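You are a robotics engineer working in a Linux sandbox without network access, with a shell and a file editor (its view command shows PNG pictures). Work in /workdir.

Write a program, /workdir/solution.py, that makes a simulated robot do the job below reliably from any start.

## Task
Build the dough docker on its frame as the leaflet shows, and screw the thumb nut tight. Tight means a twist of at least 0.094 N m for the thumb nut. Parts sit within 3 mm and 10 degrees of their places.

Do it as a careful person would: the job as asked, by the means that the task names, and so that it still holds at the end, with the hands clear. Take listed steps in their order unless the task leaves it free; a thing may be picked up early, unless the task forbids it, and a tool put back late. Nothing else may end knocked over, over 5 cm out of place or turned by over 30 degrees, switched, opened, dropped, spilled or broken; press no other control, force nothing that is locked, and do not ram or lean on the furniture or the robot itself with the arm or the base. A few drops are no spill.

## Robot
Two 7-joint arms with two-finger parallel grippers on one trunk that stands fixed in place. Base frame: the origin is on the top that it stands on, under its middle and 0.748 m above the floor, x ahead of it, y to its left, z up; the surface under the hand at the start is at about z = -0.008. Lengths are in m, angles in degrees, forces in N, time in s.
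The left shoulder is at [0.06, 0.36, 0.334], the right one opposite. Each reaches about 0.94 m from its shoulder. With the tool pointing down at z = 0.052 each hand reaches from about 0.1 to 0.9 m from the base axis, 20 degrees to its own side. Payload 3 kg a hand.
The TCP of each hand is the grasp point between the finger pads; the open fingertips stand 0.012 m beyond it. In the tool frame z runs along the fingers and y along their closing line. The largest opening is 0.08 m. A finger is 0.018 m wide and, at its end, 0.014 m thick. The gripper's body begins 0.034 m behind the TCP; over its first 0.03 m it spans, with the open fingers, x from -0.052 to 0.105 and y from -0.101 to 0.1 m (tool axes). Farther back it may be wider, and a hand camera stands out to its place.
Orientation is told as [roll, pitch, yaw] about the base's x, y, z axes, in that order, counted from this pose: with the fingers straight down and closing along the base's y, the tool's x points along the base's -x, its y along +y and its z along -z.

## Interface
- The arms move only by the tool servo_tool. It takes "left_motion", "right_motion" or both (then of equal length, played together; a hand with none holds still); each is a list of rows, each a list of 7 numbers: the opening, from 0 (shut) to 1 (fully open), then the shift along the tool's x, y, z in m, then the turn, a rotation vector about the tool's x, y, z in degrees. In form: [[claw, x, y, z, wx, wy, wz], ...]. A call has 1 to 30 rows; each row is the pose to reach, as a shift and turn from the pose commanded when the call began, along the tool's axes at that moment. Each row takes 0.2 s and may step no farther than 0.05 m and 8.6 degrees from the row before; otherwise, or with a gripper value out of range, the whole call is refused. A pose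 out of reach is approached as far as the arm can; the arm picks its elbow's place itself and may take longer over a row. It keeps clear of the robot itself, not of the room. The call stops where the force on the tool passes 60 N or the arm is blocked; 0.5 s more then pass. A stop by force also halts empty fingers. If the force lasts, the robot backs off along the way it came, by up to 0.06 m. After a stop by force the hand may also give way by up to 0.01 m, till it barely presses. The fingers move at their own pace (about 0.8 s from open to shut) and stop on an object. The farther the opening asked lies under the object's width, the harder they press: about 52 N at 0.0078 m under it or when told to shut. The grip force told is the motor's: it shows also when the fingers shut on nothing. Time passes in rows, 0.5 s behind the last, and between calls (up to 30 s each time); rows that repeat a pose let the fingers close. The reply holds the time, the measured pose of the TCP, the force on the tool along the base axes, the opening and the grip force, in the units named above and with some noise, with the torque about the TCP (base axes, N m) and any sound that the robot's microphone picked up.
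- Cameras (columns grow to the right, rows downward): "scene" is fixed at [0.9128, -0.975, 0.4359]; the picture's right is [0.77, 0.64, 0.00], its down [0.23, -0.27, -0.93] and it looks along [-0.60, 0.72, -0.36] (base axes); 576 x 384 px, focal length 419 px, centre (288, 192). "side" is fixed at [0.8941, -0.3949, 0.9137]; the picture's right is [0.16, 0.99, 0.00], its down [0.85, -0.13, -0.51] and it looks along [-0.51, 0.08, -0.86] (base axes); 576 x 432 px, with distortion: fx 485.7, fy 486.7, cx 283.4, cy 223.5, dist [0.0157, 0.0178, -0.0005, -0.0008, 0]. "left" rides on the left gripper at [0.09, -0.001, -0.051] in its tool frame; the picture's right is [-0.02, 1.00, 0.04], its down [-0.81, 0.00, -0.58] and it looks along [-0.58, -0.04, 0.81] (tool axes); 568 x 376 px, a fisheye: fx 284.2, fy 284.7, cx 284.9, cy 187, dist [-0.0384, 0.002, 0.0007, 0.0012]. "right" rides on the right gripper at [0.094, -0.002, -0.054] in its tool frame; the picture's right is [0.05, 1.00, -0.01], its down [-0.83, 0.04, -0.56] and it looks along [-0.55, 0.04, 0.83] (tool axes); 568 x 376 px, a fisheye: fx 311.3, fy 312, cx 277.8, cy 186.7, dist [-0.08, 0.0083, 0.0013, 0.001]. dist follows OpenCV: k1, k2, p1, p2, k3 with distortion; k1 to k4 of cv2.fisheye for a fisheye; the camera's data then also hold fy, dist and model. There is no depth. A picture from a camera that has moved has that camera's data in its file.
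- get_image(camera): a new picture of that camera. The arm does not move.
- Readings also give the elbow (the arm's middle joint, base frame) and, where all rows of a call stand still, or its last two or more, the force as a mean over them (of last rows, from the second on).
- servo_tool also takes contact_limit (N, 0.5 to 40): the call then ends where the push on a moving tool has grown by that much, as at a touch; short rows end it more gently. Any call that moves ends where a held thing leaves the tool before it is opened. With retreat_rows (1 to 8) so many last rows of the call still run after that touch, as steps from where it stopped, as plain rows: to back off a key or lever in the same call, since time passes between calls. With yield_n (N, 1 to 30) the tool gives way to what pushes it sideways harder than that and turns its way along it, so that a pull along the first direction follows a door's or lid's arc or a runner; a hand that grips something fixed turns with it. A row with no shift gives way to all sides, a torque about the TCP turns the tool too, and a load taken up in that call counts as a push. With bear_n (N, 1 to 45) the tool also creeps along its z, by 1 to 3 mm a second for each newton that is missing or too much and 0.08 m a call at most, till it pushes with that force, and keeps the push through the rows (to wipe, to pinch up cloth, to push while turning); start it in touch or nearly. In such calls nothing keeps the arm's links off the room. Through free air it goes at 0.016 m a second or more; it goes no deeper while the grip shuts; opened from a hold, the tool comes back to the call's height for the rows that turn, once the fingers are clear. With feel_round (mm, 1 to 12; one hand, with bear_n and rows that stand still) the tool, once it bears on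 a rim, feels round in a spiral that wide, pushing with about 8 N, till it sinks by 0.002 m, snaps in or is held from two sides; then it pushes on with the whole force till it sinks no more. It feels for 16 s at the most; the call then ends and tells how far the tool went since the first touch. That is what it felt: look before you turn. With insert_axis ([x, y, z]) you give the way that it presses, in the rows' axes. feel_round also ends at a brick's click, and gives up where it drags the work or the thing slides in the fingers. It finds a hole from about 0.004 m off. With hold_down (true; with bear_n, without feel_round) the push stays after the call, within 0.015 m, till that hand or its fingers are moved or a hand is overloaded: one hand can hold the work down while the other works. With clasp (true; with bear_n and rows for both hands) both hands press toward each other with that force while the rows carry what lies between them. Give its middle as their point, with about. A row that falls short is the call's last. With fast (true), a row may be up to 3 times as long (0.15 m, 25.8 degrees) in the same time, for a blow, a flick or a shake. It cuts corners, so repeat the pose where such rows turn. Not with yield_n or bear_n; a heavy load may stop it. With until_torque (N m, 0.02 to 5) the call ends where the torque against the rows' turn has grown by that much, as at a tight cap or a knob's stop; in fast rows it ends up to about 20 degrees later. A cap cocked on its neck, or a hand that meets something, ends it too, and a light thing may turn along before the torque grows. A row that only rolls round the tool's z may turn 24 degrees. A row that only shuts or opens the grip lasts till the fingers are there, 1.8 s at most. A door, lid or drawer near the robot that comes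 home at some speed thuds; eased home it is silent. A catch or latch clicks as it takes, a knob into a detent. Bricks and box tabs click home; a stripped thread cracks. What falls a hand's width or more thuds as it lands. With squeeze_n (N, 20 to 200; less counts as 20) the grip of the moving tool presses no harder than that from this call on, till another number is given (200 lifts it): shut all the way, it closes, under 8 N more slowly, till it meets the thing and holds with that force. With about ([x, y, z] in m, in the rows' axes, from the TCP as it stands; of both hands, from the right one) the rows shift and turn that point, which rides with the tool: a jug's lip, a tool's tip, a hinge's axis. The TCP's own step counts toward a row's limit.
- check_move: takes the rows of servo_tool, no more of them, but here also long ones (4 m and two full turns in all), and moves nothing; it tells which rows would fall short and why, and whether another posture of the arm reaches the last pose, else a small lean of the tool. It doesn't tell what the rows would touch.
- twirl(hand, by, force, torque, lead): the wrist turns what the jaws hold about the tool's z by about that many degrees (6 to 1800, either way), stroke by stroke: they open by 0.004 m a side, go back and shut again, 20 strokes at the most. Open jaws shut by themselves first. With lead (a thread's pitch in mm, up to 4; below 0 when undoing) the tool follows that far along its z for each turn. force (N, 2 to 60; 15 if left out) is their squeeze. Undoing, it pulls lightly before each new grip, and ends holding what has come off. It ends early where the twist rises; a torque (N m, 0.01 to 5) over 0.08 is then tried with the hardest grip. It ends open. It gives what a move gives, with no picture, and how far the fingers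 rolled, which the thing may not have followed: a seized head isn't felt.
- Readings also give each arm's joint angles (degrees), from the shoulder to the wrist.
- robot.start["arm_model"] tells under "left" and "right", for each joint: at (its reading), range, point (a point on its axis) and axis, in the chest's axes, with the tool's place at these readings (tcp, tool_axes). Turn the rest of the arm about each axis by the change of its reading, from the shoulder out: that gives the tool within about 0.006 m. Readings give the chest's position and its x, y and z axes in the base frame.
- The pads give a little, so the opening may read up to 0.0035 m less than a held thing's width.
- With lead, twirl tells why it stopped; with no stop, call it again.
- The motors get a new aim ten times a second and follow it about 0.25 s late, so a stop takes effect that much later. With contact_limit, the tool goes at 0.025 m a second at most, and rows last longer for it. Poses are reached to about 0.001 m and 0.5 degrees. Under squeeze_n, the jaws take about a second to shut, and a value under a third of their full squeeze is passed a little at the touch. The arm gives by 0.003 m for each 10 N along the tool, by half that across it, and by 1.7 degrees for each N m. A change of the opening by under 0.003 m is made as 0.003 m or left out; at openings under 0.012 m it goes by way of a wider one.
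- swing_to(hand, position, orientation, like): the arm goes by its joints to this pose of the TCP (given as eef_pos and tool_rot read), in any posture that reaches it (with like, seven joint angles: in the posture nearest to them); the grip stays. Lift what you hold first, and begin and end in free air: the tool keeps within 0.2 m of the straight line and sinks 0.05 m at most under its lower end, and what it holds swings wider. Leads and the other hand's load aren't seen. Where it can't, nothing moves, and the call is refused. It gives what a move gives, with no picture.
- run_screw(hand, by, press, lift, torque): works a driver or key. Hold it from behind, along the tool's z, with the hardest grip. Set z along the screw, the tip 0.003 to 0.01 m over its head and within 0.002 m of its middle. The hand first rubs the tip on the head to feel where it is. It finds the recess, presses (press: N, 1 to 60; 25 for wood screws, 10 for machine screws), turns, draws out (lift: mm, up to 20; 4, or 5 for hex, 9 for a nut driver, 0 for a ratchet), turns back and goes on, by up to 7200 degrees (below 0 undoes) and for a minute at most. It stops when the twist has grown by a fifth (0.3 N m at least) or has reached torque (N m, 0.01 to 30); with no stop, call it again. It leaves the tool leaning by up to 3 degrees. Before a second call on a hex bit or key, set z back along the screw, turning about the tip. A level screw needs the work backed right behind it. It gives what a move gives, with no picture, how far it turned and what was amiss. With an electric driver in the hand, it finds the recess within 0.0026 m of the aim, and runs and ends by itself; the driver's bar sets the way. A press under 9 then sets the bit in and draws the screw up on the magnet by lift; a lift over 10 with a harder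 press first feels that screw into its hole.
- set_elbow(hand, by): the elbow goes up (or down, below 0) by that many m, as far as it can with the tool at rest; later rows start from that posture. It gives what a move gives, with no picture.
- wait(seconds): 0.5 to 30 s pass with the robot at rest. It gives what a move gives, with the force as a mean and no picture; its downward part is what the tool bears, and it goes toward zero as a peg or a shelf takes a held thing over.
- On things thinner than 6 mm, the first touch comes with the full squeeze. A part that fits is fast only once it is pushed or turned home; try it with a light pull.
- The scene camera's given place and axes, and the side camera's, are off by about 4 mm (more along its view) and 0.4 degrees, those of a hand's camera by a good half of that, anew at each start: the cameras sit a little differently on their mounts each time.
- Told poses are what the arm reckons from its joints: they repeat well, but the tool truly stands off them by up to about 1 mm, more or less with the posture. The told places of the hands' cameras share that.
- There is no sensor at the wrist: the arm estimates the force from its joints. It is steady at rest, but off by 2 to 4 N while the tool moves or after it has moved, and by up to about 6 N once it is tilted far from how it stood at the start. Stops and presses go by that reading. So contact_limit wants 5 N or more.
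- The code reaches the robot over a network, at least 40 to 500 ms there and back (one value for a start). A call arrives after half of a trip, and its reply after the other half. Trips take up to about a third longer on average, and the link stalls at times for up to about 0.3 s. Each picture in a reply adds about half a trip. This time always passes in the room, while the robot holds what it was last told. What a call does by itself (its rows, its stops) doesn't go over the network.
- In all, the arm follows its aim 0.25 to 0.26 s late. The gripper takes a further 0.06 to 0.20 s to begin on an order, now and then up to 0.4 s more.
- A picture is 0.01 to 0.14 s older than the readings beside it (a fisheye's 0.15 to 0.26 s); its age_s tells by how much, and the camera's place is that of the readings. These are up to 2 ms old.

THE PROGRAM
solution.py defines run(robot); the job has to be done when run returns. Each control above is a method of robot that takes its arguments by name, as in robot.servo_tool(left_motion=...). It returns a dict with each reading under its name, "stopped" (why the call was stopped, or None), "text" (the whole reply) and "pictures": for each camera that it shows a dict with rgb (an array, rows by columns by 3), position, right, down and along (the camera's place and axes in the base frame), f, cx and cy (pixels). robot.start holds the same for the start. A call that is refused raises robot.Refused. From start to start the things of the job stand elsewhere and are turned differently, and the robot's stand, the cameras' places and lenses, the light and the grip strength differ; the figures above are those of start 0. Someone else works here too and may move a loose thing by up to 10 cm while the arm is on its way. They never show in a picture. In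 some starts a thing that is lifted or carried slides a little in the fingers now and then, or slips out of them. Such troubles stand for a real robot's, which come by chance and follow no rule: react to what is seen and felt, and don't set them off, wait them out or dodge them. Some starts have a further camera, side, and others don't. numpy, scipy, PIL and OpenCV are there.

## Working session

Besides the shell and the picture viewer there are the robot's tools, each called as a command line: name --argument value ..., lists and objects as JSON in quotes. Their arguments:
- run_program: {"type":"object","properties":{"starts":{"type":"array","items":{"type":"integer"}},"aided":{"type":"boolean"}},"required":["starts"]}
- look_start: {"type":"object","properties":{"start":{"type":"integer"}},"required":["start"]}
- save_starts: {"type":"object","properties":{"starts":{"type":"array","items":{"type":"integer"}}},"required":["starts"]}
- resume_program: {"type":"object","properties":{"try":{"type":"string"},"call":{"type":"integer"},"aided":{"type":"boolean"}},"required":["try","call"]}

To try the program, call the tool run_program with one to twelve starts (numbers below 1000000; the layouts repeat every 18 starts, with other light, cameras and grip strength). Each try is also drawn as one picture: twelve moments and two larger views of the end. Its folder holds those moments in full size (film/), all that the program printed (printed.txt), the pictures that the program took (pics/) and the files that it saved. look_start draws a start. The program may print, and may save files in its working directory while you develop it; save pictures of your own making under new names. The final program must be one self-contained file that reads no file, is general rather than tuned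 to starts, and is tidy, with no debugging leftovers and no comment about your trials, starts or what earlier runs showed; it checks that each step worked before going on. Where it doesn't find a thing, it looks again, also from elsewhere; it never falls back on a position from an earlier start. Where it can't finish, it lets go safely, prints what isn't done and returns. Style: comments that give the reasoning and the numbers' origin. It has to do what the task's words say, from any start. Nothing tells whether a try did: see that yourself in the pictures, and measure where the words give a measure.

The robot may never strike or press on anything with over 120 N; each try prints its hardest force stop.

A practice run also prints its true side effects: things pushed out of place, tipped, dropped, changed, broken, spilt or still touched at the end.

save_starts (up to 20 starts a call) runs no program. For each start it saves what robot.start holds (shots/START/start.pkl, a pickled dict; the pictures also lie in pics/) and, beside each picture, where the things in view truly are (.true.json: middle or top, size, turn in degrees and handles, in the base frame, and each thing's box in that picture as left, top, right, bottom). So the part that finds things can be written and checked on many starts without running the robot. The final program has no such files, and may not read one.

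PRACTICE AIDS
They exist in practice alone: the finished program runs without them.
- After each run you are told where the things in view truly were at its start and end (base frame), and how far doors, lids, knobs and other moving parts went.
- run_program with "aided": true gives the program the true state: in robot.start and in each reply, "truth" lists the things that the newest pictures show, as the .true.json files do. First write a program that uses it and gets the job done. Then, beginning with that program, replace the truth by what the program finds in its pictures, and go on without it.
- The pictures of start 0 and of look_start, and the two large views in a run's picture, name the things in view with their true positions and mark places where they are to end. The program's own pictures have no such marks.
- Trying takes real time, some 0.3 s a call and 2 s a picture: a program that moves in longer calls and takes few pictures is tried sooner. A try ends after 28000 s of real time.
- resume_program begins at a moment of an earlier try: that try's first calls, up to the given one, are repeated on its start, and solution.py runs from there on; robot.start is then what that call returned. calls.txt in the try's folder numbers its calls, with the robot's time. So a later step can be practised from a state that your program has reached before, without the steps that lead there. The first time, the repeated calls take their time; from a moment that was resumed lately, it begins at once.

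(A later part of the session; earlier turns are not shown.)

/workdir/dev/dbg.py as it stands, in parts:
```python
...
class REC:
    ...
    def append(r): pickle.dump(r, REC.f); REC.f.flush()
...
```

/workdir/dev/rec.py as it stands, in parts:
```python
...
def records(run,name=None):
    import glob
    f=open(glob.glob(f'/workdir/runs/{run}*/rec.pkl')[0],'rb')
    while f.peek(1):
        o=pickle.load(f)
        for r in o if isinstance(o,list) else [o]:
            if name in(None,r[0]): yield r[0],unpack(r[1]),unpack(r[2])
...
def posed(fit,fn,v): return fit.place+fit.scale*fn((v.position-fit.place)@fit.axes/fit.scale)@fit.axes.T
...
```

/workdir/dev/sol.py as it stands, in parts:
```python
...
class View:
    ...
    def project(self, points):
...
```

```bash
cd /workdir/dev; cat src/40_find.py; cat dbg.py; cat lg.sh sum.sh build.py
```

```text
# ---------------------------------------------------------------------------
# The kit, and finding it by its colours
# ---------------------------------------------------------------------------

@dataclass(frozen=True)
class Kind:
    """A kind of part. Sizes are those of a kit of middling size, measured in close
    pictures; a kit is larger or smaller as a whole, by Frame.scale."""
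    name: str
    radius: float       # over everything
    face: float         # radius of the round top face
    bore: float         # radius of the bore's mouth
    height: float
    gripped: float      # its width between the pads


BUSH = Kind("end bush", 0.0109, 0.0109, 0.0051, 0.0078, 0.0216)
DISC = Kind("spiked disc", 0.0262, 0.0170, 0.0051, 0.0109, 0.0497)
SPACER = Kind("spacer", 0.0094, 0.0094, 0.0049, 0.0099, 0.0188)
NUT = Kind("thumb nut", 0.0148, 0.0140, 0.0042, 0.0214, 0.0285)
KINDS = (BUSH, DISC, SPACER, NUT)

# The leaflet's steps 2 to 9, from the collar up; step 10 is the nut.
STACK = [BUSH] + [DISC, SPACER] * 5 + [DISC, BUSH]

# The frame in its stand: heights over the table, lengths from the axle toward the handle.
AXLE_RADIUS, AXLE_TOP, THREAD_LENGTH, COLLAR_TOP = 0.0039, 0.176, 0.0122, 0.0338
HANDLE_HEIGHT, HANDLE_FROM, HANDLE_TO, HANDLE_RADIUS = 0.092, 0.088, 0.201, 0.0126
STAND_FROM, STAND_TO, STAND_HALF_WIDTH, STAND_HEIGHT = -0.029, 0.211, 0.0312, 0.010
RIM_FROM, RIM_HALF_WIDTH, RIM_HEIGHT = -0.018, 0.0196, 0.0224

# The leaflet's card, in shares of its width: how far its top edge lies behind and over its foot.
LEAFLET_DEPTH, LEAFLET_HEIGHT = 0.365, 0.632


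@dataclass(eq=False)
class Part:
    kind: Kind
    place: np.ndarray           # on the table, under its middle
    tilt: int = 0               # 90 if it stands on its rim, 180 if the nut stands on its head
    turn: float = None          # the bearing of a disc's spike or of a tilted part's top, once seen from near by
    sure: bool = False          # whether its outline has been seen, and not only its colour
    laid: bool = False          # whether a hand set it down here, to be taken anew
    failures: int = 0           # how often a hand set out for it in vain
    tried: list = field(default_factory=list)       # the grips that failed

    @property
    def period(self):
        """After how many degrees of yaw the grips on it repeat."""
        return 30 if self.tilt != 90 else 360 if self.kind is NUT else 180

    def lies_like(self, other):
        """Whether a grip that was chosen for the other will do for this one."""
        if self.turn is None or other.turn is None:
            turned = self.turn != other.turn
        else:
            turned = abs(wrap(self.turn - other.turn, self.period)) > (10 if self.tilt else 3)
        return self.tilt == other.tilt and not turned and level_distance(self.place, other.place) < 0.0015


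@dataclass
class Frame:
    foot: np.ndarray            # on the table, under the axle
    yaw: float                  # from the axle toward the handle
    scale: float = 1.0
    tip: np.ndarray = None      # the top of the axle, once seen from near by
    heights: list = field(default_factory=list)     # of that tip, at each close look


def ramp(value, zero, one):
    return np.clip((value - zero) / (one - zero), 0.0, 1.0).astype(np.float32)


def colour_maps(view, table_z):
    """For each pixel, how much it looks like each material (0 to 255).

    Colours are taken against the wooden top, the commonest warm colour in the picture. In
    logarithms, exposure and colour cast drop out; 10 grey levels more keep dark things' grain small.
    """
    log = np.log(view.rgb + np.float32(10))
    colours, seen = view.read(log, lattice(span(0.45, 0.01) + 0.35, span(0.7, 0.01), [table_z]))
    colours = colours[seen]
    warmth = colours[:, 0] - colours[:, 2]
    wood = np.median(colours[np.abs(warmth - np.percentile(warmth, 90)) < 0.16], 0)
    red, green, blue = np.moveaxis(cv2.GaussianBlur(log, (0, 0), 0.6) - wood, -1, 0)
    light = (red + green + blue) / 3
    cool = ramp(blue - red, 0.12, 0.22)
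    bluish = ramp(blue - red, 0.55, 0.8)
    reddish = ramp(red - green, 0.25, 0.45) * ramp(green - blue, 0.4, 0.25)
    brassy = ramp(green - blue, 0.1, 0.3)
    maps = {"wood": (1 - cool) * (1 - reddish) * (1 - brassy) * ramp(light, -1.0, -0.7),
            "red": reddish,
            BUSH: brassy,
            DISC: cool * (1 - bluish) * ramp(light, -0.25, 0.0),
            SPACER: bluish,
            NUT: ramp(light, -0.4, -0.65) * ramp(blue - red, 0.05, 0.15) * (1 - bluish)}
    return {material: np.uint8(255 * likeness) for material, likeness in maps.items()}


def material_at(view, material, places, table_z):
    """How much these places look like a material (0 to 1), and whether each is in sight."""
    if view.materials is None:
        view.materials = colour_maps(view, table_z)
    likeness, seen = view.read(view.materials[material], places)
    return likeness * seen / np.float32(255), seen.astype(np.float32)


class Plan:
    """A level grid over the table, onto which pictures are laid."""

    def __init__(self, low, high, cell):
        self.cell = cell
        x, y = np.arange(low[0], high[0], cell), np.arange(low[1], high[1], cell)
        self.points = lattice(x, y, [0.0]).reshape(len(x), len(y), 3)

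    def lay(self, view, material, table_z, height):
        """A material's map, for things at this height, and where the view has sight."""
        return material_at(view, material, self.points + (table_z + height) * UP, table_z)

    def mean(self, views, material, table_z, height):
        layers = [self.lay(view, material, table_z, height) for view in views]
        return sum(value for value, _ in layers) / (sum(seen for _, seen in layers) + 0.3)

    def over(self, layer, inside, reach):
        """The mean of a layer over a shape, with that shape's origin at every cell in turn."""
        steps = np.arange(-int(reach / self.cell) - 1, int(reach / self.cell) + 2) * self.cell
        kernel = inside(*np.meshgrid(steps, steps, indexing="ij")).astype(np.float32)
        return cv2.filter2D(layer, -1, kernel / kernel.sum(), borderType=cv2.BORDER_CONSTANT)

    def over_ring(self, layer, inner, outer):
        return self.over(layer, lambda x, y: (np.hypot(x, y) >= inner) & (np.hypot(x, y) <= outer), outer)

    def over_strip(self, layer, yaw, along, across):
        c, s, _ = heading(yaw)

        def within(value, limits):
            return ramp(np.minimum(value - limits[0], limits[1] - value), -self.cell / 2, self.cell / 2)

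        return self.over(layer, lambda x, y: within(c * x + s * y, along) * within(c * y - s * x, across),
                         np.hypot(np.abs(along).max(), np.abs(across).max()))

    def best(self, score_at, choices):
        """The highest score over all cells and choices, with its place and its choice."""
        found = []
        for choice in choices:
            score = score_at(*choice)
            cell = np.unravel_index(score.argmax(), score.shape)
            found.append((float(score[cell]), self.points[cell], choice))
        return max(found, key=lambda entry: entry[0])


BENCH_LOW, BENCH_HIGH = (-0.15, -0.9), (1.05, 0.9)      # all that the hands can reach


def find_frame(views, table_z):
    """The frame: a red handle over one end of a long grey stand."""
    def search(plan, choices):
        red = plan.mean(views, "red", table_z, HANDLE_HEIGHT)
        solid = 1 - plan.mean(views, "wood", table_z, 0.006)

        def score(yaw, k):
            def standing_out(layer, first, last, half):
                inner = plan.over_strip(layer, yaw, (first, last), (-half, half))
                wider = plan.over_strip(layer, yaw, (first - 0.012, last + 0.012), (-half - 0.012, half + 0.012))
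                return 0.3 * inner + inner - wider

            return (2 * standing_out(red, HANDLE_FROM * k, HANDLE_TO * k, HANDLE_RADIUS * k)
                    * standing_out(solid, STAND_FROM * k, STAND_TO * k, STAND_HALF_WIDTH * k))

        return plan.best(score, choices)

    _, place, (yaw, _) = search(Plan(BENCH_LOW, BENCH_HIGH, 0.006), lattice(np.arange(0, 360, 5), [1.0]))
    score, place, (yaw, scale) = search(Plan(place - 0.27, place + 0.27, 0.002),
                                        lattice(yaw + span(5, 1), 1 + span(0.06, 0.03)))
    if score < 0.15:
        raise Retry("the frame was not seen")
    return Frame(at_height(place, table_z), yaw, scale)


def find_leaflet(views, table_z):
    """The leaflet's foot: the wood ends along a line some 0.4 m long, and goes on past both
    its ends. Gives the line's middle, the way the leaflet faces and its width."""
    def search(plan, choices):
        wood = plan.mean(views, "wood", table_z, 0.0)
        depth = 3 * plan.cell

        def score(facing, half):
            def behind(*across):
                return plan.over_strip(wood, facing, (-depth, 0.0), across)

            step = plan.over_strip(wood, facing, (0.0, depth), (-half, half)) - behind(-half, half)
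            left = behind(half, half + 0.05) - behind(half - 0.05, half)
            right = behind(-half - 0.05, -half) - behind(-half, 0.05 - half)
            return step * (np.maximum(left, 0) * np.maximum(right, 0)) ** 0.25

        return plan.best(score, choices)

    _, place, (facing, _) = search(Plan(BENCH_LOW, BENCH_HIGH, 0.01), lattice(np.arange(0, 360, 5), [0.2, 0.22]))
    score, place, (facing, half) = search(Plan(place - 0.32, place + 0.32, 0.003),
                                          lattice(facing + span(5, 1), 0.21 + span(0.03, 0.006)))
    if score < 0.2:
        raise Retry("the leaflet was not seen")
    return at_height(place, table_z), facing, 2 * half


def find_wall(views, table_z, leaflet):
    """The wall behind the leaflet: a point at its foot and the way it faces.

    Its steel skirting mirrors the wood, so the edge to look for is the skirting's top.
    """
    foot, facing, width = leaflet
    options = lattice(facing + span(20, 1), np.arange(0.42 * width, 0.42 * width + 0.2, 0.005))
    sideways = np.concatenate([np.arange(0.25, 0.7, 0.015), -np.arange(0.25, 0.7, 0.015)])
    out, along = heading(options[:, :1]), heading(options[:, :1] + 90)
    line = foot + 0.05 * UP - options[:, 1:, None] * out + sideways[:, None] * along
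    score = np.zeros(len(options))
    for view in views:
        before, seen = material_at(view, "wood", line + 0.02 * out - 0.02 * UP, table_z)
        behind, also = material_at(view, "wood", line + 0.02 * UP, table_z)
        score += np.sum((before - behind) * seen * also, 1)
    facing, depth = options[score.argmax()]
    return foot - depth * heading(facing), facing


def find_parts(views, table_z, scale, low=BENCH_LOW, high=BENCH_HIGH):
    """Loose parts: patches of a kind's colour and size with wood round them."""
    plan = Plan(low, high, 0.002)
    found = []
    for kind in KINDS:
        height, face, radius = 0.8 * kind.height * scale, kind.face * scale, kind.radius * scale
        total = weights = 0.0
        for view in views:
            colour, seen = plan.lay(view, kind, table_z, height)
            wood, _ = plan.lay(view, "wood", table_z, height)
            around = (radius + 0.004, radius + 0.012)
            score = plan.over_ring(colour, kind.bore, face) - 0.8 * plan.over_ring(colour, *around)
            # A view counts by how many pixels it spends on the spot, and not at all
            # where it only grazes the spot or sees no wood near it.
            ray = view.position - plan.points - table_z * UP
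            steepness = unit(ray)[..., 2]
            pixels = np.pi * (face * view.focal[0]) ** 2 * steepness / np.sum(ray ** 2, -1)
            weight = (ramp(pixels, 5, 120) * ramp(steepness, 0.33, 0.45)
                      * ramp(plan.over_ring(wood, *around), 0.35, 0.65)
                      * ramp(plan.over_ring(seen, 0, face), 0.7, 1.0))
            total, weights = total + weight * score, weights + weight
        score = total / (weights + 0.1) * (plan.over_ring(np.ones_like(seen), *around) > 0.99)
        for cell in np.argwhere((score > 0.4) & (score == ndimage.maximum_filter(score, 9))):
            found.append((score[tuple(cell)], Part(kind, plan.points[tuple(cell)] + table_z * UP)))
    parts = []
    for _, part in sorted(found, key=lambda entry: -entry[0]):
        if all(level_distance(part.place, other.place) > 0.8 * (part.kind.radius + other.kind.radius)
               for other in parts):
            parts.append(part)
    return parts


def wood_share(views, table_z, places, radius):
    """How much bare wood shows within this radius of each place; what is out of sight is not wood."""
    spots = np.vstack([share * radius * heading(np.arange(0, 360, 30)) for share in (0.6, 1.0)])
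    wood = sight = 0.0
    for view in views:
        likeness, seen = material_at(view, "wood", places[..., None, :] + spots, table_z)
        wood, sight = wood + likeness, sight + seen
    return np.mean(wood / np.maximum(sight, 1), -1)


# ---- dev only: logging ----
import pickle, time, traceback, builtins
np.set_printoptions(precision=1, suppress=True, linewidth=200)
LOG = open('log.txt', 'w'); STATE = {'truth': None, 'n': 0, 't': 0, 'calls': 0}
class REC:
    f = open('rec.pkl', 'wb')
    def append(r): pickle.dump(r, REC.f); REC.f.flush()
def log(*a): builtins.print('[%d %.0f]' % (STATE['calls'], STATE['t']), *a, file=LOG, flush=True)
def print(*a):
    if 'again' not in a[0]: builtins.print(*a)
    log('PRINT', *a)
def mm(v): return np.asarray(v) * 1e3
class Spy:
    def __init__(s, r): s.r = r; s.start = r.start; s.Refused = r.Refused
    def __getattr__(s, name):
        f = getattr(s.r, name)
        def g(**k):
            try: o = f(**k)
            except s.Refused as e: log('  REFUSED', name, str(e)[:300]); STATE['calls'] += 1; raise
            STATE['calls'] += 1; STATE['t'] = o.get('t', STATE['t'])
            if name == 'get_image': STATE['truth'] = o.get('truth')
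            if name == 'check_move':
                if 'every row' not in o['text']: log('  check', o['text'][:230].replace('\n', ' '))
            elif name != 'get_image':
                extra = [l for l in o['text'].split('\n') if l and not l.startswith(('left', 'right', 'chest', 't:'))]
                side = k.get('hand') or ('left' if 'left_motion' in k else 'right')
                opts = {a: b for a, b in k.items() if 'motion' not in a}
                sh = np.array([.06, .36 * (1 if side == 'left' else -1), .334]); e = abs((np.array(o[side + '_elbow']) - sh) @ heading(bearing(np.array(o[side + '_eef_pos']) - .207 * tool_axes(*o[side + '_tool_rot'][::-1])[:, 2] - sh) + 90))
                STATE['elbow'] = max(STATE.get('elbow', (0,)), (round(float(e), 3), STATE['calls']))
                if e > .08: log('  ELBOW', side, round(e, 3), o[side + '_joint angles'])
                if name == 'swing_to' and not o['stopped']: log('  swing' + ('' if abs(o[side + '_joint angles'][2]) < 5 else ' BAD %s %s' % (o[side + '_joint angles'], np.array(k['like']))))
                elif o['stopped'] or name != 'servo_tool' or any('heard' in l for l in extra) or 'bear_n' in k:
                    log(' ', name, opts, mm(o[side + '_eef_pos']), 'F', o[side + '_force'], 'T', o[side + '_ft_torque'], 'w', o[side + '_grip_width'], *([[k for k in o if 'rolled' in k]] if name == 'twirl' else []), 'touch' if 'as much as was asked' in str(o['stopped']) else ' | '.join(extra)[:400])
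            if name == 'twirl' and 'fingers rolled' not in o: o['fingers rolled'] = float(o['text'].split('fingers rolled:')[1].split()[0])
            return o
        return g
_View = View.__init__
def _vi(s, picture, tcp=None, tool=None):
    _View(s, picture, tcp, tool); s.picture = picture; s.truth = STATE['truth']; s.opening = s.offset = None; s.call = STATE['calls']
View.__init__ = _vi
_hv = hand_view
def hand_view(picture, tcp, tool, opening, offset):
    v = _hv(picture, tcp, tool, opening, offset); v.opening = opening; v.offset = offset; return v
def pack(a):
    if isinstance(a, View): return ('VIEW', a.picture, a.tcp, a.tool, a.opening, a.offset, a.truth, a.call)
    if isinstance(a, list): return [pack(b) for b in a]
    if isinstance(a, np.ndarray): return a.copy()
    if isinstance(a, Kind): return ('KIND', a.name)
    if isinstance(a, (Part, Frame, Fit)): return (type(a).__name__, {k: [] if k == 'tried' else pack(v) for k, v in vars(a).items()})
    return a
def near_truth(view, name, place):
    ts = [t for t in view.truth or [] if t['name'] == name]
    return min(ts, key=lambda t: np.linalg.norm(np.array(t['centre']) - place)) if ts else None
def spy_fn(name):
    f = globals()[name]
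    def g(*a):
        rec = pack(list(a)); r = f(*a); REC.append((name, rec, pack(r)))
        v = a[0][-1] if isinstance(a[0], list) else a[0]; more = ''
        if name in ('measure_part', 'measure_held', 'measure_stacked', 'measure_nut'):
            kind = a[1].kind if name == 'measure_part' else NUT if name == 'measure_nut' else a[1]; t = near_truth(v, kind.name, r.place + kind.height / 2 * UP); more = kind.name
            if t: more += ' true-fit %s tilt %s' % (mm(at_height(t['centre'], t['foot_top_z'][0]) - r.place), t['tilt']) + (' dyaw %.1f' % wrap(t['yaw'] - bearing(r.axes[:, 0]) + 15 * (name == 'measure_held'), 30) if kind is DISC else '')
        if name == 'measure_part' and slope(r.axes) > 5: more += ' TILT %.0f %.0f' % (slope(r.axes), bearing(r.axes[:, 1]) - 90)
        if name == 'measure_held': more += ' exp %s got %s rot %s' % (mm(a[2]), mm((r.place - v.tcp) @ v.tool), Rotation.from_matrix((v.tool @ TOOL_DOWN).T @ r.axes).as_rotvec(degrees=True))
        if name == 'measure_nut':
            fr = near_truth(v, 'docker frame', r.place); more += ' depth %.1f' % mm(a[1].tip[2] - r.place[2])
            if t and fr: more += ' TRUE depth %.1f yaw %s frame yaw %s tilt %s' % (mm(fr['foot_top_z'][1] - t['foot_top_z'][0]), t['yaw'], fr['yaw'], fr['tilt'])
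        if name == 'measure_stacked': more += ' dz %.1f yaw %.1f' % (mm(r.place[2] - a[3]), wrap(bearing(r.axes[:, 0]) - a[2].yaw, 30))
        if name in ('measure_frame', 'measure_tip'):
            t = near_truth(v, 'docker frame', r.place)
            if t:
                k = t['size'][0] / .2105; more = 'true-fit %s k %.3f dyaw %.1f tilt %s' % (mm(at_height(np.array(t['centre']) - heading(t['yaw']) * .0958 * k, t['foot_top_z'][1] - (name == 'measure_frame') * .176 * k) - r.place), k, wrap(t['yaw'] - bearing(r.axes[:, 0])) * (name == 'measure_frame'), t['tilt'])
        log(name[8:], mm(r.place), 'k %.3f share %.2f' % (r.scale, r.share), more)
        return r
    globals()[name] = g
for _n in [n for n in list(globals()) if n.startswith('measure_')]: spy_fn(_n)
_np = Room.note_parts
def _note(s, views, *a):
    before = list(s.loose); REC.append(('note_parts', pack([views, s.frame, before, s.stacked]), (s.table_z, s.leaflet, s.wall))); r = _np(s, views, *a)
    for p in s.loose:
        if p not in before:
            ts = [t for t in (near_truth(v, p.kind.name, p.place) for v in views) if t]
            e = min([level_distance(t['centre'], p.place) for t in ts], default=9)
            if before or e > .01: log('  new', p.kind.name, mm(p.place[:2]), 'err %.0f' % mm(e))
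    for p in before:
        if p not in s.loose: log('  gone', p.kind.name, mm(p.place[:2]))
    if not before: log('  parts', [sum(p.kind is k for p in s.loose) for k in KINDS])
    return r
Room.note_parts = _note
_reach = Builder.reach
def _r(s, part):
    g = _reach(s, part); arm, grip = g.arm, g.pose
    log('reach', part.kind.name, arm.side, mm(grip[:3]), grip[3:], 'aside %.0f spare %.1f' % (mm(g.opening - opening_for(part.kind)) / 2, mm(clearance(s.room.obstacles(part), arm, np.linspace(grip, hover_over(grip), 5), g.opening).min())))
    return g
Builder.reach = _r
_mv = Arm.move
def _m(s, *p, **k):
    r = _mv(s, *p, **k); e = s.tcp - p[-1][:3]
    if not s.stopped and (not r or np.linalg.norm(e) > .004): log('  SHORT', r, mm(e), s.joints)
    return r
Arm.move = _m
_add = Builder.add
def _a(s, kind):
    log('ADD', len(s.room.stacked), kind.name)
    st = dict(vars(s)); st.pop('robot'); st['overview'] = [pack(v) for v in s.overview]
    rs = [a.robot for a in s.arms]
    for a in s.arms: a.robot = None
    STATES[STATE['calls']] = dumps(st)
    for a, r in zip(s.arms, rs): a.robot = r
    pickle.dump(STATES, open('states.pkl', 'wb'))
    return _add(s, kind)
Builder.add = _a
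STATES = {}
import io
class P(pickle.Pickler):
    def persistent_id(s, o):
        if isinstance(o, Kind): return ('K', o.name)
        if isinstance(o, type) and o.__name__ in ('Arm', 'Room', 'Part', 'Frame', 'Hold', 'Fit', 'Grip'): return ('C', o.__name__)
        if isinstance(o, list) and o and isinstance(o[0], tuple) and o[0][0:1] == ('VIEW',): STATES['overview'] = o; return ('O', '')
def dumps(o):
    b = io.BytesIO(); P(b).dump(o); return b.getvalue()
_run = run
def run(robot):
    t0 = time.time()
    try: _run(Spy(robot))
    except Exception: log(traceback.format_exc()); raise
    finally:
        log('worst elbow', STATE.get('elbow')); log('END real %.0f cpu %.0f MB %d' % (time.time() - t0, time.process_time(), __import__('resource').getrusage(0).ru_maxrss / 1024))
_lu = Builder.line_up
def _l(s):
    m = _lu(s); STATE['meeting'] = m; a = s.held.arm; log('over', mm((a.tcp - m[:3]) @ a.tool)); return m
Builder.line_up = _l
#!/bin/bash
# lg.sh run_start from to [width]
awk -F'[][ ]' -v a=$2 -v b=$3 '$2>=a && $2<=b' /workdir/runs/$1/log.txt | grep -v "swing$" | sed "s/ hand would fall short: row[0-9, ]*(row//; s/no clear posture reaches the last pose from here/NOPOST/; s/another posture of the arm reaches the last pose/OTHERPOST/; s/the arm would meet//; s/; it does with.*//; s/ (1 is at the shoulder)//; s/ degrees//; s/stops so far: [0-9]*, the hardest at [0-9]* N//; s/ F \[.*\] w / w /; s/true-fit/tf/" | cut -c1-${4:-130} | awk '{k=$0; sub(/^\[[0-9 ]*\]/,"",k); gsub(/[0-9.]+/,"",k); if ($3=="check" && k==last) {n++} else {if(n) print "   (+" n ")"; n=0; print}; last=k}'
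#!/bin/bash
for d in /workdir/runs/$1_start*; do echo -n "${d##*start}: "; grep PRINT $d/log.txt | cut -d' ' -f4- | sed 's/Trying again: //; s/the //g; s/spiked //; s/end bush/bush/; s/thumb //; s/ in fingers//; s/Still to be.*//; s/Done:.*/DONE/' | sort | uniq -c | awk '{$1=$1; printf "%s ", $0}'; grep -c ELBOW $d/log.txt; done
import glob,sys
src=''.join(open(f).read() for f in sorted(glob.glob('/workdir/dev/src/*.py'))).rstrip()+'\n'
open('/workdir/dev/sol.py','w').write(src)
if len(sys.argv)>1:
    extra='' if sys.argv[1]=='final' else '\n\n'+''.join(open('/workdir/dev/'+f).read() for f in sys.argv[1:])
    open('/workdir/solution.py','w').write(src+extra)
```

```bash
cd /workdir/dev; ./lg.sh 033_start185 280 420 150 | head -90
```

```text
[280 485] held [381.  519.   -8.2] k 1.052 share 0.78 spacer tf [-0.   0.   0.2] tilt 0 exp [ 0.3 -0.  12.7] got [-0.1  0.  12.8] rot [-0.2 -0.1 -0. ]
[283 489]   ELBOW left 0.08 [-16.1, -24.1, 36.9, 157.1, 20.4, 44.4, -55.1]
[285 491]   ELBOW left 0.11 [-6.3, -33.6, 38.0, 163.3, 27.3, 47.8, -51.0]
[286 491] held [358.2 203.3 209.3] k 1.045 share 0.83 spacer tf [-0.2 -0.3  0.7] tilt 0 exp [ 0.3 -0.  12.7] got [-0.2  0.1 12.9] rot [-0.3  0.2 -0. ]
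[286 491] tip [388.5 222.6 178.6] k 1.061 share 0.61 tf [ 0.4 -1.8  0.4] k 1.055 dyaw -0.0 tilt 0
[287 493]   ELBOW left 0.093 [-10.8, -28.7, 36.7, 160.4, 23.5, 45.8, -53.1]
[288 495]   ELBOW left 0.083 [-11.6, -24.5, 38.4, 161.8, 23.2, 40.3, -52.1]
[288 495] over [ 0.3 -0.3 -6. ]
[292 503]   ELBOW left 0.093 [-11.3, -28.4, 37.1, 160.3, 23.6, 45.6, -52.8]
[293 503] stacked [388.  222.1  67. ] k 1.061 share 0.84 spacer tf [ 1.  -0.1  2. ] tilt 0 dz -2.5 yaw -0.0
[293 503] ADD 5 spiked disc
[304 522] reach spiked disc right [192.  170.5   5.2] [1.7 0. ] aside 0 spare 10.5
[305 522] part [185.7 168.9  -8.3] k 1.063 share 0.77 spiked disc tf [0.3 0.1 0.3] tilt 0 dyaw -0.5
[307 525] reach spiked disc right [185.7 168.9   5.2] [6.5 0. ] aside 0 spare 10.7
[308 525] part [185.4 168.7  -8.3] k 1.059 share 0.76 spiked disc tf [0.6 0.3 0.3] tilt 0 dyaw -0.5
[312 533] held [186.2 168.8  -8.5] k 1.058 share 0.54 spiked disc tf [-0.2 -0.8  0.5] tilt 0 dyaw -1.2 exp [ 0.4 -0.  13.6] got [-0.6  0.1 13.6] rot [
[315 537]   servo_tool {} [282.6 167.8 223.6] w 0.025 heard: thud | stopped in row 5 (right hand): the held thing left the tool; the commanded pose is
[315 537] PRINT Trying again: the spiked disc slipped out of the fingers.
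[327 555] reach spiked disc left [456.  477.6   5.2] [16.7  0. ] aside 0 spare 15.0
[328 555] part [467.8 491.1  -8.2] k 1.064 share 0.70 spiked disc tf [ 1.2 -0.1  0.2] tilt 0 dyaw -0.2
[330 557] reach spiked disc left [467.8 491.1   5.2] [17.2  0. ] aside 0 spare 15.0
[331 557] part [467.8 490.9  -8.2] k 1.067 share 0.73 spiked disc tf [1.2 0.1 0.2] tilt 0 dyaw -0.3
[335 565] held [467.9 490.7  -7.9] k 1.070 share 0.51 spiked disc tf [ 1.1  0.3 -0.1] tilt 0 dyaw -0.8 exp [-0.1  0.  13.9] got [-0.2  0.3 13.8] rot [
[343 575] held [360.  203.4 210. ] k 1.064 share 0.44 spiked disc tf [-0.  -0.4  0. ] tilt 0 dyaw -0.1 exp [-0.1  0.  13.9] got [-0.6  0.2 13.8] rot [
[343 575] tip [388.2 222.7 178.5] k 1.061 share 0.58 tf [ 0.7 -1.8  0.5] k 1.055 dyaw -0.0 tilt 0
[345 579] over [-0.7  0.4 -5.9]
[350 588] stacked [388.  222.8  78.8] k 1.061 share 0.69 spiked disc tf [ 1.  -0.8  0.2] tilt 1 dyaw 0.1 dz -1.2 yaw -0.7
[350 588] ADD 6 spacer
[353 593] reach spacer left [582.4 245.9   5.2] [-58.3   0. ] aside 12 spare 14.4
[354 593]   new spiked disc [450.7  75.1] err 9
[354 593] part [578.1 249.7  -8.2] k 1.065 share 0.87 spacer tf [ 0.9 -0.7  0.2] tilt 0
[356 597] reach spacer left [578.1 249.7   5.2] [-43.3   0. ] aside 0 spare 5.4
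[357 597] part [578.1 249.5  -8.2] k 1.068 share 0.90 spacer tf [ 0.9 -0.5  0.2] tilt 0
[361 605] held [578.8 249.1  -8.2] k 1.054 share 0.81 spacer tf [ 0.2 -0.1  0.2] tilt 0 exp [-0.  -0.  14.4] got [-0.8  0.  14.5] rot [-0.   0.1 -0. ]
[367 610] held [359.2 203.7 210.5] k 1.046 share 0.83 spacer tf [0.8 0.3 0.5] tilt 0 exp [-0.  -0.  14.4] got [-0.8  0.  14.5] rot [ 0.3  0.8 -0. ]
[367 610] tip [387.8 223.1 178.6] k 1.061 share 0.62 tf [ 1.1 -1.2  0.4] k 1.055 dyaw -0.0 tilt 1
[369 614] over [-0.5 -0.3 -5.7]
[374 623] stacked [388.1 222.3  90. ] k 1.061 share 0.81 spacer tf [ 0.9 -0.3  1. ] tilt 1 dz -1.6 yaw -0.0
[374 623] ADD 7 spiked disc
[378 629] reach spiked disc left [450.7  75.1   5.2] [-28.3   0. ] aside 0 spare 15.0
[379 629]   gone spacer [577.  250.3]
[379 629] part [441.2  73.7  -8.2] k 1.064 share 0.72 spiked disc tf [ 0.8 -0.7  0.2] tilt 0 dyaw 0.1
[381 632] reach spiked disc left [441.2  73.7   6.3] [-18.1   8. ] aside 0 spare 12.2
[382 632] part [441.1  73.7  -8.2] k 1.064 share 0.71 spiked disc tf [ 0.9 -0.7  0.2] tilt 0 dyaw 0.1
[394 653] reach spiked disc left [353.9 -33.5   5.2] [-43.3   0. ] aside 0 spare 12.1
[395 653]   new spacer [404.   47.3] err 98
[395 653] part [354.2 -33.9  -8.2] k 1.067 share 0.72 spiked disc tf [ 0.8 -0.1  0.2] tilt 0 dyaw 0.2
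[397 655] reach spiked disc left [354.2 -33.9   5.2] [-58.2   0. ] aside 0 spare 15.0
[398 655]   new spiked disc [240.  -25.2] err 115
[398 655] part [354.3 -33.9  -8.2] k 1.065 share 0.72 spiked disc tf [ 0.7 -0.1  0.2] tilt 0 dyaw 0.1
[402 664] held [354.8 -33.7  -7.9] k 1.065 share 0.48 spiked disc tf [ 0.2 -0.3 -0.1] tilt 0 dyaw 1.0 exp [ 0.1 -0.  13.2] got [-0.  -0.2 13.2] rot [-
[408 669] held [417.6 241.  210.7] k 1.068 share 0.45 spiked disc tf [ 0.4 -0.   0.3] tilt 0 dyaw 0.2 exp [ 0.1 -0.  13.2] got [-0.3  0.1 13.2] rot [-
[408 669] tip [387.  223.9 178.8] k 1.061 share 0.65 tf [ 1.9 -2.   0.2] k 1.055 dyaw -0.0 tilt 1
[410 673] over [ 0.2 -0.4 -6. ]
[415 682] stacked [386.9 222.8 101. ] k 1.061 share 0.64 spiked disc tf [ 1.1 -0.8 -1. ] tilt 1 dyaw 0.7 dz -1.1 yaw -0.4
[415 682] ADD 8 spacer
[418 687] reach spacer left [390.2  46.4   5.2] [-88.3   0. ] aside 12 spare 8.4
[419 687] part [413.9  51.1   1.7] k 1.061 share 0.33 spacer tf [-106.9  -16.1   -9.7] tilt 0 TILT 90 -166
[419 687] PRINT Trying again: the spacer was not seen clearly.
```

```bash
cd /workdir/dev; cat t_d.py; cat rec.py; cat state.py; ls /workdir/runs/033_start185
```

```text
from state import *; import sys
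np.set_printoptions(precision=1)
b=state(sys.argv[1],int(sys.argv[2])); room=b.room; p=min(room.loose,key=lambda p:level_distance(p.place,[float(sys.argv[3]),float(sys.argv[4])])); print(p.place*1e3,p.turn,p.failures); p.tried=[]
if len(sys.argv)>5: p.turn=None
for a in b.arms:
    print(a.side,a.by_wall)
    for g in islice(best_grips(room,p,[(c,g) for pitch in LEANS for c,g in grip_choices(room,a,p,pitch)],-.02),4):
        a.opening=a.width=g.opening; w=np.linspace(g.pose,hover_over(g.pose),5); room.loose.remove(p); cl=clearance(room.obstacles(),a,w,g.opening)
        print(' ',g.pose[3:],round(g.opening*1e3),1e3*cl,nearest(room,a,w[cl.argmin()],g.opening),a.bends(w[:1])[0][0],next(routes(room,a,w[-1]),None) is not None); room.loose.append(p)
from sol import *; import pickle
np.set_printoptions(precision=1, suppress=True, linewidth=200)
def unpack(a):
    if isinstance(a,list): return [unpack(b) for b in a]
    if isinstance(a,tuple) and isinstance(a[0],str):
        if a[0]=='VIEW':
            _,pic,tcp,tool,op,off,truth,call=a
            v=View(pic) if op is None else hand_view(pic,tcp,tool,op,off)
            v.truth=truth; v.call=call; v.rgb=np.asarray(pic['rgb']); v.picture=pic; v.opening=op; v.offset=off; return v
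        if a[0]=='KIND': return [k for k in KINDS if k.name==a[1]][0]
        cls=globals()[a[0]]; o=cls.__new__(cls); o.__dict__.update({k:unpack(v) for k,v in a[1].items()}); return o
    return a
def records(run,name=None):
    import glob
    f=open(glob.glob(f'/workdir/runs/{run}*/rec.pkl')[0],'rb')
    while f.peek(1):
        o=pickle.load(f)
        for r in o if isinstance(o,list) else [o]:
            if name in(None,r[0]): yield r[0],unpack(r[1]),unpack(r[2])
def thing(v,name,near=None):
    ts=[t for t in v.truth or [] if t['name']==name]
    return ts and (ts[0] if near is None else min(ts,key=lambda t:np.linalg.norm(np.array(t['centre'])-near)))
def crop(v,centre,half,zoom,edges=(),rot=True):
    u=v.project(centre); M=np.array([[zoom,0,(half-u[0])*zoom],[0,zoom,(half-u[1])*zoom]],float)
    im=cv2.warpAffine(v.rgb[:,:,::-1].copy(),M,(2*half*zoom,2*half*zoom),flags=cv2.INTER_CUBIC)
    for e,c in zip(edges,[(0,255,0),(0,0,255),(255,0,255)]):
        for p in v.project(e[:,0] if e.ndim==3 else e): cv2.circle(im,tuple(np.round(M@[*p,1]).astype(int)),1,c,-1)
    return cv2.rotate(im,cv2.ROTATE_180) if rot else im
def posed(fit,fn,v): return fit.place+fit.scale*fn((v.position-fit.place)@fit.axes/fit.scale)@fit.axes.T
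def true_frame(v):
    t=thing(v,'docker frame'); k=t['size'][0]/.2105
    return at_height(np.array(t['centre'])-heading(t['yaw'])*.0958*k,t['foot_top_z'][1]),k,t['yaw']
R14=['014_start%d'%s for s in(18,19,20,21,22,23,24,25,26,29,30,31)]
def views_of(run,last=10**9,first=1):
    from truth import runpics,load
    ps=runpics(run); d=load(int(run.split('start')[1]))[0]; out=[]
    for p in ps:
        n,cam=p['name'].split('_')
        if not first<=int(n)<=last: continue
        if cam in('left','right'):
            q=View(d['pictures'][cam]); v=View(p); T0=tool_axes(*d[cam+'_tool_rot'][::-1]); tool=v.axes.T@q.axes@T0; tcp=v.position-tool@((q.position-d[cam+'_eef_pos'])@T0)
            v=hand_view(p,tcp,tool,.08,np.zeros(3))
        else: v=View(p)
        v.rgb=p['rgb']; out.append(v)
    return out
from rec import *; import io,sol,glob
class U(pickle.Unpickler):
    def persistent_load(s,p):
        if p[0]=='K': return [k for k in KINDS if k.name==p[1]][0]
        if p[0]=='C': return getattr(sol,p[1])
        return unpack(s.ov)
def state(run,call=10**9):
    S=pickle.load(open(glob.glob(f'/workdir/runs/{run}*/states.pkl')[0],'rb')); c=max(k for k in S if k!='overview' and k<=call)
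    u=U(io.BytesIO(S[c])); u.ov=S['overview']; b=Builder.__new__(Builder); b.__dict__.update(u.load())
    for a in b.arms:
        if hasattr(a,"most_folded"): a.by_wall=a.most_folded<180
    for p in b.room.loose:
        if hasattr(p,'spikes'): p.turn=p.spikes
    return b
def nearest(room,arm,pose,opening):
    P,R=room.obstacles(); i=np.argsort(np.linalg.norm(P-pose[:3],axis=1)); 
    while len(i)>1:
        a,b=np.array_split(i,2); i=min((a,b),key=lambda j:clearance((P[j],R[j]),arm,pose[None],opening)[0])
    return P[i[0]]*1e3,R[i[0]]
calls.txt
film
film.png
log.txt
pics
printed.txt
rec.pkl
solution.py
states.pkl
```

```bash
cd /workdir/dev; ./lg.sh 033_start185 420 2000 120 | grep -v "held \[\|tip \[\|over \[\|stacked \[" | head -90; python3 t_d.py 033_start185 999 .261 .167; ls /workdir/runs/033_start185/film
```

```text
[422 694] reach spacer left [214.  285.5   8.1] [-43.3  36. ] aside 0 spare 15.0
[423 694] part [215.8 288.8  -8.2] k 1.115 share 0.62 spacer tf [1.2 0.2 0.2] tilt 0
[425 697] reach spacer left [215.8 288.8   8.1] [-43.3  36. ] aside 0 spare 15.0
[426 697] part [216.2 289.2  -8.2] k 1.123 share 0.56 spacer tf [ 0.8 -0.2  0.2] tilt 0
[434 715]   servo_tool {} [434.7 439.5  57.4] w 0.0 stopped in row 6 (left hand): the held thing left the tool; the comm
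[434 715] PRINT Trying again: the spacer slipped out of the fingers.
[440 728] reach spacer left [306.2  37.    7.8] [-223.3  -25. ] aside 0 spare 10.9
[441 728]   gone spiked disc [240.  -25.2]
[441 728] part [307.1  34.6  -8.3] k 1.048 share 0.87 spacer tf [-0.1  0.4  0.3] tilt 0
[443 731] reach spacer left [307.1  34.6   7.8] [-223.3  -25. ] aside 0 spare 12.8
[444 731] part [306.7  35.   -8.3] k 1.055 share 0.91 spacer tf [ 0.3 -0.   0.3] tilt 0
[459 759] reach spacer left [291.  -56.8   5.2] [-88.3   0. ] aside 0 spare 13.5
[460 759]   new spiked disc [ 104.  -140.6] err 345
[460 759] part [290.6 -56.3  -8.2] k 1.067 share 0.88 spacer tf [ 0.4 -0.7  0.2] tilt 0
[467 773]   ELBOW left 0.105 [59.5, -34.1, -35.7, 163.4, -25.8, 48.4, -11.9]
[479 790] ADD 9 spiked disc
[483 797] reach spiked disc left [584.1 469.9   5.2] [-58.3   0. ] aside 0 spare 15.0
[484 797] part [585.1 461.   -8.2] k 1.068 share 0.70 spiked disc tf [0.9 0.  0.2] tilt 0 dyaw -0.2
[486 800] reach spiked disc left [585.1 461.    5.2] [-45.8   0. ] aside 0 spare 15.0
[487 800] part [585.1 460.9  -8.2] k 1.070 share 0.73 spiked disc tf [0.9 0.1 0.2] tilt 0 dyaw -0.2
[504 826] ADD 10 spacer
[507 832]   swing BAD [36.9, -3.6, 7.4, 140.0, 1.1, 43.6, -14.6] [ 44.4  -3.5   0.  139.8   0.   43.7 -14. ]
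[508 834] reach spacer left [392.   40.6   7.1] [-58.3  15. ] aside 12 spare 10.5
[509 834]   new spiked disc [254.7  -6.8] err 174
[509 834] part [391.7  48.4   1.9] k 1.061 share 0.28 spacer tf [ -2.7 172.6  45.1] tilt 1 TILT 90 51
[509 834] PRINT Trying again: the spacer was not seen clearly.
[511 839] reach spacer left [392.   40.6   8. ] [-58.3  29. ] aside 12 spare 11.3
[512 839]   gone spiked disc [254.7  -6.8]
[512 839] part [392.2  50.1   1.6] k 1.061 share 0.27 spacer tf [ -3.2 170.9  45.4] tilt 1 TILT 90 89
[512 839] PRINT Trying again: the spacer was not seen clearly.
[516 844]   new spiked disc [249.4 167.2] err 12
[519 847]   new spiked disc [161.  -76.7] err 263
[523 851]   gone spiked disc [ 104.  -140.6]
[523 851]   gone spiked disc [161.  -76.7]
[531 860]   new spiked disc [ 32.  -86.2] err 341
[541 873]   new spacer [431.  443.8] err 3
[544 878] reach spacer left [431.  443.8   5.2] [-43.3   0. ] aside 0 spare 15.0
[545 878] part [432.6 443.9  -8.2] k 1.064 share 0.87 spacer tf [ 1.4 -0.9  0.2] tilt 0
[547 881] reach spacer left [432.6 443.9   5.2] [-43.3   0. ] aside 0 spare 15.0
[548 881] part [432.8 443.8  -8.2] k 1.066 share 0.84 spacer tf [ 1.2 -0.8  0.2] tilt 0
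[565 908] ADD 11 spiked disc
[568 925]   ELBOW left 0.108 [-25.2, -41.9, -17.7, 110.1, -12.6, 109.9, -27.7]
[577 939] reach spiked disc right [251.  174.6   6.2] [-28.3  -7. ] aside 7 spare 4.8
[578 939]   new thumb nut [366.   66.3] err 31
[578 939] part [261.2 167.   -8.2] k 1.069 share 0.40 spiked disc tf [-0.2 -0.  -3.8] tilt 12 dyaw -0.1
[578 939] PRINT Trying again: no hand can get at the spiked disc.
[582 956]   ELBOW right 0.1 [77.8, -40.9, -17.0, 109.9, -11.5, 109.5, -29.2]
[586 962]   ELBOW left 0.306 [-38.9, -89.8, 25.3, 151.2, 28.4, 115.5, -31.1]
[589 970]   swing BAD [32.7, 0.3, 38.0, 135.3, 0.1, 44.5, 42.3] [ 70.7   0.2   0.  135.2   0.   44.6  42.4]
[590 972]   ELBOW left 0.109 [39.9, 39.7, 38.7, 122.5, 9.1, 54.9, 42.7]
[590 972] reach spiked disc left [ 28.8 -92.2   8. ] [-28.3  43. ] aside 7 spare 3.4
[591 972]   gone spiked disc [ 32.  -86.2]
[591 972] PRINT Trying again: the spiked disc is no longer where it was.
[591 972] PRINT Trying again: no hand can get at the spiked disc.
[591 972] PRINT Trying again: no hand can get at the spiked disc.
[591 972] PRINT Trying again: no hand can get at the spiked disc.
[591 972] PRINT Trying again: no hand can get at the spiked disc.
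[591 972] PRINT Trying again: no hand can get at the spiked disc.
[591 972] PRINT Trying again: no hand can get at the spiked disc.
[591 972] PRINT Trying again: no hand can get at the spiked disc.
[597 1010]   new spiked disc [ 34.  -86.6] err 340
[601 1022] reach spiked disc left [ 30.8 -92.6   8. ] [-28.3  43. ] aside 7 spare 3.7
[602 1022]   gone spiked disc [ 34.  -86.6]
[602 1022] PRINT Trying again: the spiked disc is no longer where it was.
[611 1038]   gone thumb nut [366.   66.3]
[613 1042]   ELBOW left 0.147 [5.7, -38.4, -45.3, 156.8, -32.4, 56.5, -78.6]
[621 1054]   swing BAD [17.3, 2.3, 16.6, 127.7, -0.9, 49.8, -50.5] [ 33.7   2.4   0.  127.4   0.   50.2 -51.1]
[623 1055]   new spiked disc [158.5 -76.2] err 264
[626 1061]   swing BAD [67.0, -3.9, 5.4, 140.3, 0.5, 43.7, -1.2] [ 72.4  -3.9   0.  140.3   0.   43.6  -0.9]
[627 1063] reach spiked disc left [158.5 -76.2   7.1] [-73.3  15. ] aside 0 spare 12.1
[628 1063]   new spiked disc [ 38.  -96.5] err 345
[628 1063]   gone spiked disc [158.5 -76.2]
[628 1063] PRINT Trying again: the spiked disc is no longer where it was.
[631 1070] reach spiked disc left [ 38.  -96.5   8. ] [-28.3  43. ] aside 0 spare 7.8
[632 1070]   gone spiked disc [ 38.  -96.5]
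[632 1070] PRINT Trying again: the spiked disc is no longer where it was.
[635 1077]   ELBOW left 0.112 [37.1, -29.5, -43.4, 152.7, -25.3, 52.5, -34.1]
[656 1104]   swing BAD [-37.7, -4.3, -6.8, 135.7, -0.4, 48.7, -51.6] [-44.4  -4.4   0.  135.6   0.   48.7 -51.6]
[667 1121]   ELBOW left 0.101 [-26.8, -40.8, -17.3, 110.0, -11.7, 109.3, -29.2]
[676 1133]   new spiked disc [ 36.  -90.3] err 342
[683 1147]   ELBOW left 0.291 [-45.5, -86.6, 21.6, 148.8, 23.9, 115.5, -36.3]
[688 1158] reach spiked disc left [ 32.8 -96.3   8. ] [-28.3  43. ] aside 7 spare 7.2
[689 1158]   gone spiked disc [ 36.  -90.3]
[689 1158] PRINT Trying again: the spiked disc is no longer where it was.
[690 1158]   check left 5:  the other arm; short by 0.004 m and 1.0; OTHERPOST)
   (+2)
[695 1170]   ELBOW left 0.122 [52.1, -74.6, -10.9, 154.3, -10.9, 99.8, 42.0]
[696 1173]   ELBOW left 0.252 [46.1, -70.8, -28.4, 103.8, -40.9, 136.6, 19.1]
[714 1199]   ELBOW left 0.236 [-50.0, -78.7, 20.2, 149.9, 21.0, 106.8, -18.5]
[716 1204]   ELBOW left 0.165 [2.5, -40.7, 49.4, 156.2, 35.6, 58.3, 51.3]
[253.  165.8  -8.2] None 0
left False
  [-43.3   0. ] 66 [-5.3 -8.1 -8.1 -8.1 -4.7] (array([290. , 117.7,  89.4]), np.float64(0.015)) [ 19.3 172.2 -11.6] True
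  [-43.3   0. ] 80 [-4.3 -8.1 -8.1 -8.1 -4.8] (array([290. , 117.7,  89.4]), np.float64(0.015)) [ 19.3 172.3 -11.6] True
  [-35.8   0. ] 80 [-5.3 -9.8 -9.8 -9.8 -5.4] (array([290. , 117.7,  89.4]), np.float64(0.015)) [ 19.3 172.4 -11.7] True
  [-20.8   0. ] 80 [-9.  -9.7 -9.7 -9.7 -6.5] (array([298.5, 126.7,  89.4]), np.float64(0.015)) [ 19.3 172.6 -12. ] True
right True
  [-28.3  -7. ] 80 [4.8 4.8 4.8 6.  8.2] (array([294.3, 122.2,  89.4]), np.float64(0.015)) [ 37.5 119.4  24.5] True
  [-28.3  -7. ] 66 [ 3.1  3.1  3.1  4.4 11.4] (array([290. , 117.7,  89.4]), np.float64(0.015)) [ 36.8 120.9  23.7] True
  [-20.8  -7. ] 80 [4.3 4.4 4.4 5.5 9.7] (array([243.4, 112. ,  -0.8]), np.float64(0.004)) [ 37.3 120.2  23. ] True
  [-28.3  -7. ] 80 [1.8 1.8 1.8 3.1 9.5] (array([294.3, 122.2,  89.4]), np.float64(0.015)) [ 37.4 119.5  24.4] True
00_0s.png
01_30s.png
02_94s.png
03_152s.png
04_212s.png
05_330s.png
06_454s.png
07_692s.png
08_812s.png
09_951s.png
10_1170s.png
11_1350s.png
```

```bash
cd /workdir/dev; cat > t_185.py <<'EOF'
from rec import *
ims=[]
for n,a,r in records('033_start185','measure_part'):
    v=a[0]
    if v.call in (578,419,509):
        im=v.rgb[:,:,::-1].copy()
        for p in v.project(posed(r,partial(part_edges,a[1].kind),v)[:,0]): cv2.circle(im,tuple(np.round(p).astype(int)),0,(0,255,0),-1)
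        ims.append(im)
cv2.imwrite('/workdir/view/a.png',cv2.resize(np.vstack([ims[0],ims[2]]),None,fx=1.6,fy=1.6))
EOF
python3 t_185.py
```

```text
(no output)
```

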